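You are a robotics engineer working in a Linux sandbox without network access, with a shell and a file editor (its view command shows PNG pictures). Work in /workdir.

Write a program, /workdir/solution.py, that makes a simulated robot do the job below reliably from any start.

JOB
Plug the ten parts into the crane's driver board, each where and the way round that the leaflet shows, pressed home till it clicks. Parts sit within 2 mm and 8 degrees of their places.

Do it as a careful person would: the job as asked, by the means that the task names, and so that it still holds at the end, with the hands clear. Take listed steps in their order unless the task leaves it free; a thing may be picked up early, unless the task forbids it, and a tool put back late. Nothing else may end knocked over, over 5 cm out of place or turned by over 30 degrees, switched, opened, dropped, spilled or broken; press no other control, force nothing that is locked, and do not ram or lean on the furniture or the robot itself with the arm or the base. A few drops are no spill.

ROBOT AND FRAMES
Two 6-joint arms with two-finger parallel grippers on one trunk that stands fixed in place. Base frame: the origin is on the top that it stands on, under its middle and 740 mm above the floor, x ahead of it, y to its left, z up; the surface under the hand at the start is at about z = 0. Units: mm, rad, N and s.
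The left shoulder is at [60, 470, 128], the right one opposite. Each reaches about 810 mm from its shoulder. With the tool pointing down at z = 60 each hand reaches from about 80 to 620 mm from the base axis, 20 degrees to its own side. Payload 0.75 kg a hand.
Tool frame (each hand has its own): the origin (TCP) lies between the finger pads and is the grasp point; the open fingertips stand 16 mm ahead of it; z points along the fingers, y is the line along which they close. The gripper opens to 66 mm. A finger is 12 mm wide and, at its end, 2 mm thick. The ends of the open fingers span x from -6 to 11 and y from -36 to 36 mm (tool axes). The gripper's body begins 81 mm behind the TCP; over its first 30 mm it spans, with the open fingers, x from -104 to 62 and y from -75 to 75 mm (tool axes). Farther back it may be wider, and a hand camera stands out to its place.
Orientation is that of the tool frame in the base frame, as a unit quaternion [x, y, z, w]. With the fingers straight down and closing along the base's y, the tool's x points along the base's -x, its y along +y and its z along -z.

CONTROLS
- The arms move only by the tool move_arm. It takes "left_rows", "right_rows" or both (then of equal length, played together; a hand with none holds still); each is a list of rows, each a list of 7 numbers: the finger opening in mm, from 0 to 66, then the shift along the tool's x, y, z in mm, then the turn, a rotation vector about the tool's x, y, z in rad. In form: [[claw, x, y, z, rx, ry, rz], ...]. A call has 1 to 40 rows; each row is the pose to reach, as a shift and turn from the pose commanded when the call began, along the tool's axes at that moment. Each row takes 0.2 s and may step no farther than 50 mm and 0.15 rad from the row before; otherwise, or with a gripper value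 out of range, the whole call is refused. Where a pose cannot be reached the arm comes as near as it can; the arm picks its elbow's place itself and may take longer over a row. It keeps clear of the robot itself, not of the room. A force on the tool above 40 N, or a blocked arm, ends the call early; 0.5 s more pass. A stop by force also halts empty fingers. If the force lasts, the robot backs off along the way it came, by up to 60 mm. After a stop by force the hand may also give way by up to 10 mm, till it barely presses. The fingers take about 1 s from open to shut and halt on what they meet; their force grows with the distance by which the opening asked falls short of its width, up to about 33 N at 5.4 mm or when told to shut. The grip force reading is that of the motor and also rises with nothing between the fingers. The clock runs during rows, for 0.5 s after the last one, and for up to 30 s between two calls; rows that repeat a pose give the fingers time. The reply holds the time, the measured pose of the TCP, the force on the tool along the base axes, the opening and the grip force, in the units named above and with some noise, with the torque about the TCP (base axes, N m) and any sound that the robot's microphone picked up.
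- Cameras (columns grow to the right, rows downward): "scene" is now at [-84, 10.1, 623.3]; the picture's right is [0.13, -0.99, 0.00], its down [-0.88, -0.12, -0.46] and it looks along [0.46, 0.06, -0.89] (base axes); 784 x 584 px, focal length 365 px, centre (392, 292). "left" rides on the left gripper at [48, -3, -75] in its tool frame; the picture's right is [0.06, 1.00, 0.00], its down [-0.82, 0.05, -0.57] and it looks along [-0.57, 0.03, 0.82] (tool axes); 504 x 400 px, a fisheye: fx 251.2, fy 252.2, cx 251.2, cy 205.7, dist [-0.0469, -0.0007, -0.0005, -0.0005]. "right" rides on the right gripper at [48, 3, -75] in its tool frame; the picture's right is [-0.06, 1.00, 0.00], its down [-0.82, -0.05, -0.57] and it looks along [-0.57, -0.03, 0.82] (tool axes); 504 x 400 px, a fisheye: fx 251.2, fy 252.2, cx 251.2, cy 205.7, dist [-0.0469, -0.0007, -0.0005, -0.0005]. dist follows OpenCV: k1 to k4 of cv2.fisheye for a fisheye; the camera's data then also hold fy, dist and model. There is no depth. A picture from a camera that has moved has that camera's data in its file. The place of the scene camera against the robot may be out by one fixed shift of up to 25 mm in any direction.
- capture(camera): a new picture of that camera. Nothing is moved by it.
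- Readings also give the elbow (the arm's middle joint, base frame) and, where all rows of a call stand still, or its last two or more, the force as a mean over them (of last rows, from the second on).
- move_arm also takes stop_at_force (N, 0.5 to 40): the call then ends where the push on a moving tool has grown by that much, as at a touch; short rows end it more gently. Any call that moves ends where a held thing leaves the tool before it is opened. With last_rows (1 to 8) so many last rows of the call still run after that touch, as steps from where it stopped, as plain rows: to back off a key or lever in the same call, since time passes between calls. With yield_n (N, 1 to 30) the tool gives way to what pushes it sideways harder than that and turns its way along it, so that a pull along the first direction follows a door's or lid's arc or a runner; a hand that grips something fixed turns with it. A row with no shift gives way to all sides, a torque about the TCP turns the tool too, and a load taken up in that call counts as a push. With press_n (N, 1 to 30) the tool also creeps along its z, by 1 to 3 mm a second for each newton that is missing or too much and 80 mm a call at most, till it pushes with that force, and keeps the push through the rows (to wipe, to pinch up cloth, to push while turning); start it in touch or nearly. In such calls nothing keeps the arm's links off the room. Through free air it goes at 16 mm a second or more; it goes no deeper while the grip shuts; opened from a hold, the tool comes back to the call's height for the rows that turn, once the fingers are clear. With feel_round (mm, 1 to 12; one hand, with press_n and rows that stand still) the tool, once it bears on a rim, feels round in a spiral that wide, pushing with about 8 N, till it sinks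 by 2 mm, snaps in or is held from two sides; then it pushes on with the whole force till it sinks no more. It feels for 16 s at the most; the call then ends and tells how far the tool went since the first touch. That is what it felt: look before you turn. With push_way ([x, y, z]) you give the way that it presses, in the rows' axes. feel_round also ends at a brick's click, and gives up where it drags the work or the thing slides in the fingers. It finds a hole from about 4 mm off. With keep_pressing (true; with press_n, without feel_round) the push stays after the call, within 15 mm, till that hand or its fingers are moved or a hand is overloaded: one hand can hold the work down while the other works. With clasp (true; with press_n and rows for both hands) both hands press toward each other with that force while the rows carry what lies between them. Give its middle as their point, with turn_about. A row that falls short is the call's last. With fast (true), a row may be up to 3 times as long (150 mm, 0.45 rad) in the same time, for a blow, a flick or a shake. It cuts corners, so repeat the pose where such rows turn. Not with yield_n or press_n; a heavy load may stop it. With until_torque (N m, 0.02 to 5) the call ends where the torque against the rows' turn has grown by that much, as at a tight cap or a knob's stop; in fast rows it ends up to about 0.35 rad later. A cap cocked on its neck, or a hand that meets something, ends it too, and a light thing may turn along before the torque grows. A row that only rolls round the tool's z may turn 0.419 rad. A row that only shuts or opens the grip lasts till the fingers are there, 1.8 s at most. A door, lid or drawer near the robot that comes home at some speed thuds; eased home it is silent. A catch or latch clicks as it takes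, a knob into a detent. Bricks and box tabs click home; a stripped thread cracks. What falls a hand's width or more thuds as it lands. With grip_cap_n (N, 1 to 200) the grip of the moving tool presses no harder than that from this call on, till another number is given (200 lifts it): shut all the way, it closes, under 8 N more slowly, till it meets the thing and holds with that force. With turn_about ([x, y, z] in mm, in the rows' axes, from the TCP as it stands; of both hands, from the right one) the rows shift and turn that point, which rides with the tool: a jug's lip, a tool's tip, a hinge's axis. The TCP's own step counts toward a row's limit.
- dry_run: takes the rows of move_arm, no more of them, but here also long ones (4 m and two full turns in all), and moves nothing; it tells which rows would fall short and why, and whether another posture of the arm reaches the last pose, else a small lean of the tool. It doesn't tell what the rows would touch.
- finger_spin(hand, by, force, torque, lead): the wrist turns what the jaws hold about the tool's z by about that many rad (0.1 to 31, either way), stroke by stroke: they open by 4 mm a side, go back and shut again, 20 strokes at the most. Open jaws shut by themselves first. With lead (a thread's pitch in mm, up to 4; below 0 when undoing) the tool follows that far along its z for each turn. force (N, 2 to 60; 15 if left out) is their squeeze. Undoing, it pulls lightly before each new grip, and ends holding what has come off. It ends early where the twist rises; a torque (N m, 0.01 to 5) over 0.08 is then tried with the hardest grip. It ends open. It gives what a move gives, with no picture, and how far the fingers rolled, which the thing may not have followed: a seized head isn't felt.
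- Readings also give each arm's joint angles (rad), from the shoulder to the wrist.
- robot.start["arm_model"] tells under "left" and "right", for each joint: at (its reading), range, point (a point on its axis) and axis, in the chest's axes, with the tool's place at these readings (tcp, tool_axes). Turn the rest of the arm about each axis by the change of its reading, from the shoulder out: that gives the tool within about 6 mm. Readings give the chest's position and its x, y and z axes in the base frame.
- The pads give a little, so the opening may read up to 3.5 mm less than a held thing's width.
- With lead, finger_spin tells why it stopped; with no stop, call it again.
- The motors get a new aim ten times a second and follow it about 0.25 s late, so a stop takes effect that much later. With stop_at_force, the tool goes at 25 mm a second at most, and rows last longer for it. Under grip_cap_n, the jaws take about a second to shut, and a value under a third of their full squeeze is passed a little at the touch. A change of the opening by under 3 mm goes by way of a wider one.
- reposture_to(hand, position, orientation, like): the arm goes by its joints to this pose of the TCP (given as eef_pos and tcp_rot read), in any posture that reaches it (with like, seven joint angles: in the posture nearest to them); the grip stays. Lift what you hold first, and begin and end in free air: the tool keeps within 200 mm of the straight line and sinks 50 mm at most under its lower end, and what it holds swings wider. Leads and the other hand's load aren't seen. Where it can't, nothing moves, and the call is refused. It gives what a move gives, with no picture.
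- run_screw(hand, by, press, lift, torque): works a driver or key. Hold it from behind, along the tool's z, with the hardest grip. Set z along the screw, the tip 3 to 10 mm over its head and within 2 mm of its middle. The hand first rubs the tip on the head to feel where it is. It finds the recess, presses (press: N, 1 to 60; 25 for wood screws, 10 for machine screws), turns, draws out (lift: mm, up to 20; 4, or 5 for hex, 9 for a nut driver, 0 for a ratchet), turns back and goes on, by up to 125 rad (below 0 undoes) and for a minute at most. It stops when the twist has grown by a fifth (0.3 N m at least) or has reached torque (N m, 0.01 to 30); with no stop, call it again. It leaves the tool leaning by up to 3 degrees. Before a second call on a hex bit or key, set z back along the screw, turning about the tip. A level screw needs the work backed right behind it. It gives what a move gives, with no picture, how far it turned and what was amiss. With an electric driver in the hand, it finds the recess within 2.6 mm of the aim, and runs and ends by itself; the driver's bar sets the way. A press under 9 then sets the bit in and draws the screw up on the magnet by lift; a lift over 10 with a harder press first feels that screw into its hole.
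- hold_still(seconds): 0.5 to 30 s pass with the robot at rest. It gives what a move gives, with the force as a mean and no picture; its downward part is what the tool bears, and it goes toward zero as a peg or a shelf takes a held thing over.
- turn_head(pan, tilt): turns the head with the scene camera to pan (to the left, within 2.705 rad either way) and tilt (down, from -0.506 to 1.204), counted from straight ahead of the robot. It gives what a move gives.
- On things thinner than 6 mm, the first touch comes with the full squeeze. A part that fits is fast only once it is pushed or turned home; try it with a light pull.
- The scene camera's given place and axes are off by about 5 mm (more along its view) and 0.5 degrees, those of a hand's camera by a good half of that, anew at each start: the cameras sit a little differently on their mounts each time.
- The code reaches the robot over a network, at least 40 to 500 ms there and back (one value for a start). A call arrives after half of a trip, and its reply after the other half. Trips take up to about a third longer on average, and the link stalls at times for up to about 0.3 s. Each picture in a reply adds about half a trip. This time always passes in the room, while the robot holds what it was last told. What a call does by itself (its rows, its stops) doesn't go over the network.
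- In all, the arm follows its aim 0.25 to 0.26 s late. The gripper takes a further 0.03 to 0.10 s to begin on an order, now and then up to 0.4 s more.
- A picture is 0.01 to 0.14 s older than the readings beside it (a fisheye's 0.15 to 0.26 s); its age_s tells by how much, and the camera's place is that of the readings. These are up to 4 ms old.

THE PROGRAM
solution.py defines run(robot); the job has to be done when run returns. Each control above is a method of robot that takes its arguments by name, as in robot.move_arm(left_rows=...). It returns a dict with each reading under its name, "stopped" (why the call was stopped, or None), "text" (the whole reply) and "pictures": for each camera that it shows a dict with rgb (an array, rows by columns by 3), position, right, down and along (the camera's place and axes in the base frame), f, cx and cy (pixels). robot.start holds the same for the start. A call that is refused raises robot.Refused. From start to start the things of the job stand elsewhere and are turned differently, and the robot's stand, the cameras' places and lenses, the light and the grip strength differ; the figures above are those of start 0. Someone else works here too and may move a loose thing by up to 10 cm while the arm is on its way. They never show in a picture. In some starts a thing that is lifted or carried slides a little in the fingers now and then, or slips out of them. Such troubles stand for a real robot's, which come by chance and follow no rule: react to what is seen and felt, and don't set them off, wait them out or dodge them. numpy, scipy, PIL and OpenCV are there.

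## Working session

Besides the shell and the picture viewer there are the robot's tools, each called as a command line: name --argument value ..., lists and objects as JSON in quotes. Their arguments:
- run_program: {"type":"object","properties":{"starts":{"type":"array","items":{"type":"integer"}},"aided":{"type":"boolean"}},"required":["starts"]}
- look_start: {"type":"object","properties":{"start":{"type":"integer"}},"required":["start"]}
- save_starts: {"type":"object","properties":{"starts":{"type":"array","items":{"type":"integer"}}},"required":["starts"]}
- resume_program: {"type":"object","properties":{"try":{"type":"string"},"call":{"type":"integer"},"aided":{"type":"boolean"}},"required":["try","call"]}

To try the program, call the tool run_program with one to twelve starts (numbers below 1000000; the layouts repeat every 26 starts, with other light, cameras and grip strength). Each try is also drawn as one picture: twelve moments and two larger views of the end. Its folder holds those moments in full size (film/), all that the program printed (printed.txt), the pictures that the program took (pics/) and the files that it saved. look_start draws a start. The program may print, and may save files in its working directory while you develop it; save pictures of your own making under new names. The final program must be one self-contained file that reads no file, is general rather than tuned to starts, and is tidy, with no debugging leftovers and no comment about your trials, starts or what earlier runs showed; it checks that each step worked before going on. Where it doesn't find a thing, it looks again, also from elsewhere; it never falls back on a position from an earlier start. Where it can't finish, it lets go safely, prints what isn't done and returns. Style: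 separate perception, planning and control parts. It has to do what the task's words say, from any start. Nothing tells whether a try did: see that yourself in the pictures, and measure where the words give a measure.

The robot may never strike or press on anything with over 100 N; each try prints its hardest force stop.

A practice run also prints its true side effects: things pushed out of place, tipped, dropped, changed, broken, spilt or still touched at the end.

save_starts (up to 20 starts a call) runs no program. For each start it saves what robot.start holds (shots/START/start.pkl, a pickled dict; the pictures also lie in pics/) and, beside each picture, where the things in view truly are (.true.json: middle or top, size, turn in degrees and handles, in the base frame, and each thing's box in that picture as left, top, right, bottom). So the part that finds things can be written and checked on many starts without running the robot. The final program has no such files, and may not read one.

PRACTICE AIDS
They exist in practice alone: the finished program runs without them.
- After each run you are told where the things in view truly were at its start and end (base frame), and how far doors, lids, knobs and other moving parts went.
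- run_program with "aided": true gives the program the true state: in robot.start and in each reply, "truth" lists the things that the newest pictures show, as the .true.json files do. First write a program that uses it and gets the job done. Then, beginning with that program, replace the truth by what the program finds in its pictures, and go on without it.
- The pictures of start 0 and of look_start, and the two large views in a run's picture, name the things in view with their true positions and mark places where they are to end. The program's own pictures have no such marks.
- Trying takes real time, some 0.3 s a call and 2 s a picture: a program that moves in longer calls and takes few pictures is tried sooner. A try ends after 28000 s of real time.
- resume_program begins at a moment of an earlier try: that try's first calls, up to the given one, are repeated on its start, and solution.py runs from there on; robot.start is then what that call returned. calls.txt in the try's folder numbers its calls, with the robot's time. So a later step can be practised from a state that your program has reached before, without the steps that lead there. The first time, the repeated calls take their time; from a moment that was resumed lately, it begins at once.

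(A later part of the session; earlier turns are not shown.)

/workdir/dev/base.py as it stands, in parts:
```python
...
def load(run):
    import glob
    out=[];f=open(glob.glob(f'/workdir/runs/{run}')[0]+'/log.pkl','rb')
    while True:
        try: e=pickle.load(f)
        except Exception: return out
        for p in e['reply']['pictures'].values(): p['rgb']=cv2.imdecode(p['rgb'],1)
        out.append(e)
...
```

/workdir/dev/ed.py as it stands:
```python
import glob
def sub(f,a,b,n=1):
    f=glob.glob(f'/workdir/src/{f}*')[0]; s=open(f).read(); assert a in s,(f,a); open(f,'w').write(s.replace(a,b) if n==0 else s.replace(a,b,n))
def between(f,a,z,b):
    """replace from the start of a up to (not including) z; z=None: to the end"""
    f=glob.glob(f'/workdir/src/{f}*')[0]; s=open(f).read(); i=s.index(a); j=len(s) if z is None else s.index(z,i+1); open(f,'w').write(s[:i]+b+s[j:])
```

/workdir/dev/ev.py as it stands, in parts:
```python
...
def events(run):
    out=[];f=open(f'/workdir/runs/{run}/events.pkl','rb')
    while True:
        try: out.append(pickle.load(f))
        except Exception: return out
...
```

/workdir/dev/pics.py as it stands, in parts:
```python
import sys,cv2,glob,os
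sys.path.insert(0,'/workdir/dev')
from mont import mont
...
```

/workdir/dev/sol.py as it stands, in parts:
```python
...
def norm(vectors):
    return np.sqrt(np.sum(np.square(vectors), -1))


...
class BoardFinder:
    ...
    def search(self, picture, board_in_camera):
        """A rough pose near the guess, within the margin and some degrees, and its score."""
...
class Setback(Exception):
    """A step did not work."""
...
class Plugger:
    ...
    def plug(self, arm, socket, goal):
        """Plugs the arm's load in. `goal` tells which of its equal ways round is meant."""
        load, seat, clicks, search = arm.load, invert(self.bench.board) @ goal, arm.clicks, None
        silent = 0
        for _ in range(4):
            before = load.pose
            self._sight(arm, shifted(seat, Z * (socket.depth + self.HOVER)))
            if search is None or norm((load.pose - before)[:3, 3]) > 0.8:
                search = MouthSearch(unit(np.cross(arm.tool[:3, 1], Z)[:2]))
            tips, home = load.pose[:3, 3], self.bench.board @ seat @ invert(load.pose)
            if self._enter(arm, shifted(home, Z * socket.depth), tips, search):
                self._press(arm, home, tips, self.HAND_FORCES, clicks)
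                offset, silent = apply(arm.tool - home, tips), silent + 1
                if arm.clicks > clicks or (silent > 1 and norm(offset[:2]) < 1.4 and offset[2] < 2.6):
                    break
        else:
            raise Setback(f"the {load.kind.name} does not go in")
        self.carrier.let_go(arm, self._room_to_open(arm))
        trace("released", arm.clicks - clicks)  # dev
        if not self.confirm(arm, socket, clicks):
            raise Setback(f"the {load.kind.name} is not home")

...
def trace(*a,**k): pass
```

```bash
cd /workdir && cat > dev/silent.py <<'EOF'
import glob,re,sys,collections
import numpy as np
P=collections.defaultdict(list)
for f in sorted(sum((glob.glob(f'runs/{r}*/trace.txt') for r in sys.argv[1:]),[])):
    cur='';out=[]
    def flush():
        t=' '.join(out)
        if out: P[cur].append(t.count('k('))
        if re.search(r'p\d+\([^)]*\)( k|$| \||  ?T)',t) or t.count('k(')>6: print(f[5:8],f.split('start')[1].split('/')[0],cur,t[:330])
    for l in open(f):
        if '=====' in l: flush(); out=[]; cur=l.split('=====')[1].split('cpu')[0].strip()
        g=[np.array(x.split(),float) for x in re.findall(r'\[([-\d. ]*)\]',l)]
        s=lambda v:','.join('%.1f'%x for x in v)
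        if ' peck ' in l: out.append('k(%s)%s'%(s(g[1]),'*'*int(l.split()[-1])))
        if ' press ' in l: out.append('p%s(%s)%s'%(l.split()[3],s(g[0]),'*'*int(l.split()[-1])))
        if 'pressed on top' in l: out.append('TOP')
    flush()
for k,v in P.items(): print(k,len(v),np.mean(v).round(2),np.bincount(v))
EOF
python3 dev/silent.py 019 020 026
```

```text
019 1 SPEED k(0.6,-0.5,-0.7) k(-0.1,-0.2,-1.8) k(-0.7,0.5,-3.7) p7(-1.0,0.4,4.2) p12(-1.2,0.6,1.4)
019 21 SERVOS k(-0.4,-0.2,-0.8) k(0.9,-1.3,1.1) k(-0.0,1.3,-0.1) k(0.5,-0.4,-0.1) k(-0.7,2.0,-0.6) k(1.4,-1.0,0.1) k(-2.0,2.0,-0.2) k(0.6,-0.2,-2.4) k(0.8,-1.3,0.6) k(0.5,-0.2,-0.3) k(0.2,-0.1,0.4) k(0.1,0.8,-0.4) k(-0.3,-0.5,-3.2) p7(-0.0,-0.7,0.5)*
019 22 K2 k(1.5,-1.4,1.0) k(-0.0,-0.6,-0.2) k(1.2,-0.2,0.1) k(0.6,0.4,-0.5) k(-0.1,0.1,1.0) k(-1.0,0.6,-0.2) k(-0.1,-1.6,0.3) k(-0.8,-0.6,0.7) k(-0.3,0.5,-4.1) p7(0.0,0.1,0.6)*
019 23 SPEED k(0.1,-0.0,-2.6) p7(-0.5,0.4,4.7) p12(-0.6,0.3,1.5)
019 24 CPU k(-0.3,-0.2,-1.6) k(-0.0,0.3,-1.6) k(1.3,-0.4,-1.2) k(0.5,-1.1,-0.6) k(-0.1,-0.0,-0.8) k(-0.0,0.6,-1.7) k(-0.6,-0.7,-3.0) p7(-1.5,-0.0,0.7) p12(-1.1,-0.1,-0.2)*
019 25 HOIST k(2.1,-0.2,-5.4) p7(2.0,-0.0,-0.2) p12(1.9,-0.0,-0.4) p10(1.3,-1.7,0.3) p15(1.3,-1.7,0.2) p20(1.2,-1.9,0.3) p25(1.1,-1.9,0.2) TOP k(0.7,-1.8,-0.5) k(0.6,1.4,-0.6) k(-0.7,0.1,-4.7) p7(-0.5,0.1,0.3)*
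019 41 HOIST k(0.9,-0.1,-4.6) p7(0.8,-0.1,1.3) p12(0.8,-0.2,1.2) TOP
019 6 SPEED k(1.1,-0.5,-0.8) k(0.2,-0.3,-1.7) k(-0.4,0.2,-2.5) p7(-0.8,0.6,4.7) p12(-0.9,0.7,1.3)
020 26 CPU k(2.2,-1.3,-1.3) k(-0.5,0.8,-2.1) k(-0.5,0.7,-2.1) k(0.5,-1.1,-2.2) k(0.5,-0.2,-4.2) p7(-0.5,-0.2,1.0) p12(-0.6,0.0,0.7) k(1.1,-0.6,-2.2) k(0.1,-0.4,-4.7) p7(0.3,-0.0,-0.7)*
020 31 HOIST k(0.6,-0.8,0.1) k(0.2,0.4,-0.6) k(-1.0,-0.7,-0.5) k(-1.1,0.4,-0.8) k(0.7,-2.0,-0.3) k(1.7,-0.7,-0.0) k(-1.1,0.2,-0.8) k(-0.5,-0.1,-4.2) p7(-0.8,-0.5,0.8)*
020 31 SERVOS k(0.9,-1.4,-0.9) k(0.9,-1.2,-0.2) k(0.1,1.1,-0.0) k(-1.1,-1.4,0.2) k(2.3,1.4,-0.2) k(-0.5,-0.8,-0.2) k(-1.2,0.2,0.0) k(0.9,-1.1,-0.6) k(0.5,-0.5,-4.6) p7(0.4,-0.8,0.5)*
020 33 SLEW k(-0.3,-0.2,-0.8) k(0.1,0.4,-3.4) p7(0.3,0.3,2.5) p12(0.3,0.4,2.4) k(0.9,-0.2,-2.8) p7(0.7,-0.0,2.5) p12(0.7,0.0,2.4) TOP
020 33 K1 k(1.1,-1.0,-0.9) k(-0.2,-0.0,-2.9) p7(-0.2,0.4,2.3) p12(-0.1,0.4,1.3) k(-0.4,0.6,-5.1) p7(-0.1,0.3,-0.5)*
020 35 CPU k(0.4,-0.5,-4.3) p7(0.3,-0.4,1.5) p12(0.3,-0.5,1.4) k(0.0,-0.5,-4.5) p7(-0.1,-0.4,1.1) p12(-0.1,-0.5,0.9) p10(1.3,-0.8,0.0)* TOP
020 35 SERVOS k(1.2,-1.1,2.2) k(1.0,-0.4,4.4) k(0.2,-0.8,4.0) k(0.4,-0.1,5.7) k(-0.6,0.8,5.4) k(1.3,-1.2,7.7) k(-0.1,0.2,6.6) k(0.3,0.3,6.8) k(0.3,-1.7,0.1) k(0.1,-1.8,-0.0) k(0.8,-1.5,1.5) k(0.6,-2.3,2.7) k(1.2,-1.7,4.6) k(1.3,-2.4,5.8) k(-3.0,2.2,2.5) k(-0.7,-0.6,3.9) k(0.1,0.9,-0.2) k(0.5,0.6,-4.2) p7(0.6,0.3,0.9)*
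020 35 K1 k(0.4,-0.7,-1.9) k(0.2,-0.4,-1.6) k(1.4,-0.0,0.2) k(0.4,-0.4,-1.6) k(-0.9,0.4,-1.9) k(0.8,0.5,-0.7) k(-0.7,-0.1,-2.9) p7(-0.8,0.4,1.3) p12(-0.4,-0.0,0.4)*
020 38 SLEW k(0.4,-0.0,-3.5) p7(-0.1,0.1,1.3) p12(-0.1,0.4,-0.1) k(0.8,-0.2,-5.2) p7(0.5,-0.2,-1.2)*
020 40 FUSE k(1.3,-1.2,-1.3) k(1.2,-0.8,-1.3) k(-1.4,0.9,-0.1) k(0.1,0.2,-0.7) k(-0.5,-0.4,-0.7) k(1.4,-0.1,-0.3) k(0.6,-0.6,-1.9) k(-0.3,0.2,-4.0) p7(-2.1,0.6,0.2)*
020 40 SERVOS k(1.9,-0.3,-0.0) k(0.3,-0.3,-0.6) k(-0.6,-0.0,-0.5) k(2.1,1.1,0.1) k(-0.5,1.9,-0.0) k(-0.2,-0.1,0.1) k(-0.0,0.2,-0.2) k(-0.8,1.3,0.1) k(0.4,0.2,-0.5) k(-0.8,-0.1,-0.5) k(1.4,-1.6,0.3) k(-0.0,-1.9,0.6) k(0.2,-1.4,-0.2) k(-0.2,1.5,0.2) k(-0.4,1.0,0.1) k(-0.1,-0.7,-3.8) p7(-0.3,-0.3,0.7)*
020 46 display k(1.3,-1.3,-1.5) k(-0.7,1.6,-0.8) k(0.3,-0.6,-3.1) p7(-0.2,-0.1,1.0) p12(0.2,-0.5,0.2) k(0.7,-0.3,-4.4) p7(0.6,-0.7,-0.1) p12(0.6,-0.7,-0.2) TOP
020 46 SPEED k(0.9,-0.4,-1.9) k(0.1,-0.4,-1.9) k(-0.3,0.4,-4.6) p7(-0.3,0.8,3.7) p12(-0.4,0.7,1.6) k(0.7,-0.5,-2.1) k(-0.2,0.5,-2.5) k(-0.1,-0.3,-2.4) k(-0.3,0.7,-3.8) p7(-0.3,0.7,4.7) p12(-0.5,0.9,3.4) p10(1.3,-2.0,-0.1)* TOP
020 67 CPU k(2.4,-0.8,-3.2) p7(2.3,-0.3,1.3) p12(1.9,0.2,-0.7) k(-0.2,-0.7,-2.4) k(-0.7,0.6,-3.5) p7(-1.0,0.9,0.4) p12(-0.9,0.3,-0.7)*
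026 116 SLEW k(-0.2,-0.1,-4.7) p7(-0.2,-0.1,1.2) p12(-0.1,-0.1,1.1) k(0.1,-0.4,-3.6) p7(-0.1,0.1,0.9) p12(-0.1,0.1,0.8) TOP
026 116 HOIST k(-0.4,-0.1,-5.3) p7(-0.4,-0.1,0.5) p12(-0.2,-0.1,0.5) k(1.3,-0.8,-1.3) k(-1.3,0.5,-5.1) p7(-1.1,0.5,0.8) p12(-1.1,0.6,0.7) TOP
026 117 CPU k(-0.2,-0.4,-2.6) p7(-0.1,0.8,0.8) p12(0.2,0.7,-0.4) k(0.5,-0.2,-2.8) p7(-0.1,0.6,0.9) p12(-0.2,0.6,-0.1) p10(0.1,0.4,0.0)* TOP
026 117 HOIST k(0.1,0.9,-4.8) p7(0.1,0.9,1.2) p12(0.1,0.9,1.2) k(0.5,0.2,-2.1) k(-0.2,-0.1,-2.0) k(-0.0,0.5,-2.5) p7(-0.2,1.2,1.5) p12(-0.2,1.3,1.5) k(-0.3,0.9,-4.6) p7(-0.3,0.9,1.3) p12(-0.2,0.9,1.4) TOP
026 117 display k(0.2,-0.4,-2.1) k(-0.1,0.8,-5.2) p7(-0.3,0.4,0.0) p12(-0.4,0.5,-0.1) k(0.9,-0.5,-0.9) k(-0.1,-0.1,-2.8) p7(-0.9,0.2,0.6) p12(-1.0,0.2,0.6) p10(2.5,-2.1,0.1)* TOP
026 118 SERVOS k(0.9,-0.8,-0.0) k(-0.0,-0.1,-0.1) k(-1.4,0.9,0.1) k(0.5,0.6,0.2) k(0.0,-0.1,0.0) k(-0.3,0.4,0.1) k(0.1,-1.6,-0.9) k(-1.0,-0.5,-0.3) k(0.6,-1.0,-0.8) k(0.4,1.0,-0.2) k(-0.0,-0.9,-4.3) p7(-0.2,-0.9,0.7)*
026 118 SPEED k(0.8,-0.8,-0.8) k(-0.1,0.4,-0.8) k(0.4,-1.4,0.0) k(0.3,-0.7,-1.6) k(-0.6,-0.3,-4.1) p7(-0.8,-0.1,3.7) p12(-0.8,0.1,1.5)
026 120 SPEED k(1.3,-0.8,-1.7) k(0.7,-0.5,-2.3) k(-0.0,0.1,-3.7) p7(-0.3,0.6,4.3) p12(-0.6,0.5,1.4) k(-0.5,-0.3,-4.5) p7(-0.7,0.0,2.9) p12(-0.4,-0.1,-0.3)*
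026 121 SERVOS k(0.5,-1.4,-0.1) k(-0.7,0.8,-0.8) k(1.2,0.7,0.0) k(-0.5,-2.7,-0.2) k(0.8,0.3,0.5) k(-1.1,0.2,0.5) k(1.0,-0.4,-0.3) k(0.4,-0.3,-0.3) k(0.9,-1.3,0.1) k(0.6,-0.4,0.1) k(0.6,-0.1,0.2) k(-0.8,1.6,-0.0) k(-0.2,-1.9,-0.2) k(0.2,-0.0,0.3) k(-1.3,-0.5,-3.1) p7(-1.5,0.0,0.6)*
026 122 display k(0.7,-0.9,-1.0) k(-1.3,0.9,-3.3) p7(-1.3,1.0,2.6) p12(-1.3,1.1,2.5) k(1.6,-0.5,-1.2) k(-1.4,0.0,-3.4) p7(-1.4,0.0,2.4) p12(-1.4,0.1,2.2) k(1.5,-0.5,-1.1) k(-1.3,0.7,-3.5) p7(-1.2,0.7,2.4) p12(-1.3,0.8,2.3) k(-0.4,-0.2,-2.7) p7(-0.4,0.2,1.8) p12(-0.4,0.2,1.7) p10(0.1,-0.3,-0.4)* TOP
026 122 SPEED k(0.4,-0.3,-0.5) k(-0.8,-0.2,-1.5) k(-0.7,-0.0,-1.4) k(1.0,0.7,-0.3) k(-0.1,0.4,-0.8) k(-0.2,-0.9,-0.5) k(-1.1,0.5,-1.8) k(1.3,1.1,-0.3) k(-0.5,0.2,-4.7) p7(-0.8,0.7,2.5) p12(-0.7,0.2,0.5)*
026 124 HOIST k(0.1,-0.2,-4.3) p7(-0.4,0.6,0.1) p12(-0.4,0.6,0.1) k(-0.3,0.4,-4.7) p7(-0.7,0.4,-0.1) p12(-0.6,0.3,-0.2) p10(1.8,-1.6,1.2)* TOP
026 124 SPEED k(0.3,-0.5,-2.1) k(-0.6,0.7,-3.5) p7(-1.1,1.1,5.0) p12(-0.9,0.9,3.3) k(-0.2,-0.0,-2.9) p7(-1.4,1.3,2.7) p12(-1.4,1.4,0.4)*
026 126 SPEED k(0.4,-0.7,0.4) k(0.8,0.4,-0.0) k(0.7,0.6,-0.3) k(0.5,-0.8,0.6) k(0.1,-0.3,0.1) k(-1.5,1.0,-0.8) k(-0.6,0.9,-3.8) p7(-1.2,1.6,3.2) p12(-0.7,1.6,1.0)*
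026 127 FUSE k(-0.0,0.1,-2.5) p7(-0.7,0.9,1.7) p12(-3.0,1.3,-1.0) k(0.8,0.5,-3.3) p7(-0.6,0.7,2.2) p12(-3.5,1.7,-2.5) k(0.0,-0.3,-3.2) p7(-1.5,0.3,2.0) p12(-4.0,1.4,-2.4) k(0.4,0.3,-4.2) p7(0.2,1.5,0.1) p12(-1.6,1.7,-2.8) k(-0.8,0.7,-4.3) p7(-0.3,1.2,-0.5)*
CPU 36 1.67 [ 0 24  8  2  0  0  0  2]
SLEW 36 1.36 [ 0 26  8  1  1]
HOIST 36 1.97 [ 0 20  8  3  2  2  0  0  1]
display 36 1.69 [ 0 23  7  3  2  0  0  1]
FUSE 34 2.0 [ 0 17 11  1  2  2  0  0  1]
5 V 36 1.69 [ 0 22  8  4  0  1  1]
SERVOS 36 4.5 [ 0  5 13  5  3  2  2  0  0  1  0  1  0  1  0  1  1  0  1]
K1 36 1.89 [ 0 15 15  4  1  0  0  1]
K2 36 1.78 [ 0 24  7  2  0  1  1  0  0  1]
SPEED 35 2.51 [ 0 14  8  7  1  2  0  2  0  1]
```

```bash
cd /workdir && cat > /tmp/t.py <<'EOF'
from ev import *
import collections
R=collections.defaultdict(list)
for d in sorted(glob.glob('/workdir/runs/019*')+glob.glob('/workdir/runs/020*')+glob.glob('/workdir/runs/026*')):
    run=d.split('/')[-1]; cur=None
    for e in events(run):
        if e['tag']=='=====': cur=e['a'][0]; k=0
        if e['tag']=='peck':
            aim,off,_=e['a']; R[cur].append(np.r_[k,aim,off,e['tool'][:3,2],e['tool'][:3,0]]); k+=1
for c,v in R.items():
    v=np.array(v); ok=v[:,5]<-2.5; first=v[:,0]==0
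    print(c,'first ok %.2f'%ok[first].mean(),'ok mean',v[ok,3:5].mean(0).round(2),'sd',v[ok,3:5].std(0).round(2),'first miss mean',v[first&~ok,3:5].mean(0).round(2),'later ok aim',v[ok&~first,1:3].mean(0).round(2),'z',v[first,6:9].mean(0).round(2),v[first,6:9].std(0).round(2),'x',v[first,9:11].mean(0).round(2))
EOF
./py /tmp/t.py
```

```text
CPU first ok 0.75 ok mean [ 0.12 -0.3 ] sd [0.63 0.58] first miss mean [ 1.1  -0.87] later ok aim [-0.01 -0.06] z [-0.01 -0.02 -1.  ] [0.04 0.07 0.01] x [-0.    0.61]
SLEW first ok 0.78 ok mean [-0.05 -0.06] sd [0.44 0.4 ] first miss mean [ 0.72 -0.8 ] later ok aim [-0.    0.07] z [-0.  0. -1.] [0.04 0.04 0.01] x [-0.55  0.39]
HOIST first ok 0.67 ok mean [-0.05 -0.04] sd [0.65 0.51] first miss mean [ 0.88 -1.17] later ok aim [-0.09  0.04] z [-0.   -0.03 -0.99] [0.04 0.1  0.01] x [0.03 0.74]
display first ok 0.67 ok mean [-0.15 -0.01] sd [0.56 0.56] first miss mean [ 0.71 -1.35] later ok aim [-0.01  0.09] z [ 0.01 -0.01 -1.  ] [0.04 0.07 0.01] x [-0.39  0.55]
FUSE first ok 0.53 ok mean [-0.32 -0.03] sd [0.55 0.55] first miss mean [ 1.2  -1.25] later ok aim [-0.08  0.03] z [ 0.7  -0.   -0.71] [0.06 0.01 0.06] x [0.21 0.  ]
5 V first ok 0.61 ok mean [-0.06 -0.11] sd [0.4  0.37] first miss mean [ 1.3  -0.73] later ok aim [-0.01  0.03] z [ 0.01 -0.02 -1.  ] [0.01 0.06 0.01] x [-0.67  0.33]
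SERVOS first ok 0.14 ok mean [-0.16  0.19] sd [0.52 0.52] first miss mean [ 0.55 -0.7 ] later ok aim [-0.12 -0.05] z [ 0.02 -0.01 -1.  ] [0.06 0.07 0.01] x [-0.06  0.94]
K1 first ok 0.42 ok mean [-0.19  0.  ] sd [0.38 0.39] first miss mean [ 1.02 -0.81] later ok aim [-0.07  0.02] z [ 0.01 -0.02 -1.  ] [0.01 0.06 0.01] x [-0.89  0.11]
K2 first ok 0.67 ok mean [-0.11 -0.02] sd [0.4  0.31] first miss mean [ 1.06 -0.92] later ok aim [-0.06  0.14] z [ 0.02 -0.01 -0.99] [0.1  0.04 0.01] x [-0.86  0.14]
SPEED first ok 0.40 ok mean [-0.33  0.21] sd [0.44 0.37] first miss mean [ 0.73 -0.7 ] later ok aim [-0.17  0.23] z [ 0.02 -0.02 -1.  ] [0.04 0.07 0.01] x [-0.5   0.86]
```

```bash
cd /workdir && cat > /tmp/e.py <<'EOF'
import sys; sys.path.insert(0,'/workdir/dev')
from ed import *
sub('44','''offset[2] < 2.6):
                    break
''','''offset[2] < 2.6):
                    break
                if norm(offset[:2]) > 2.8:
                    raise Setback(f"the {load.kind.name} gives way to the side")
''')
EOF
python3 /tmp/e.py && ./mk "limit=1200"
```

```text
(no output)
```

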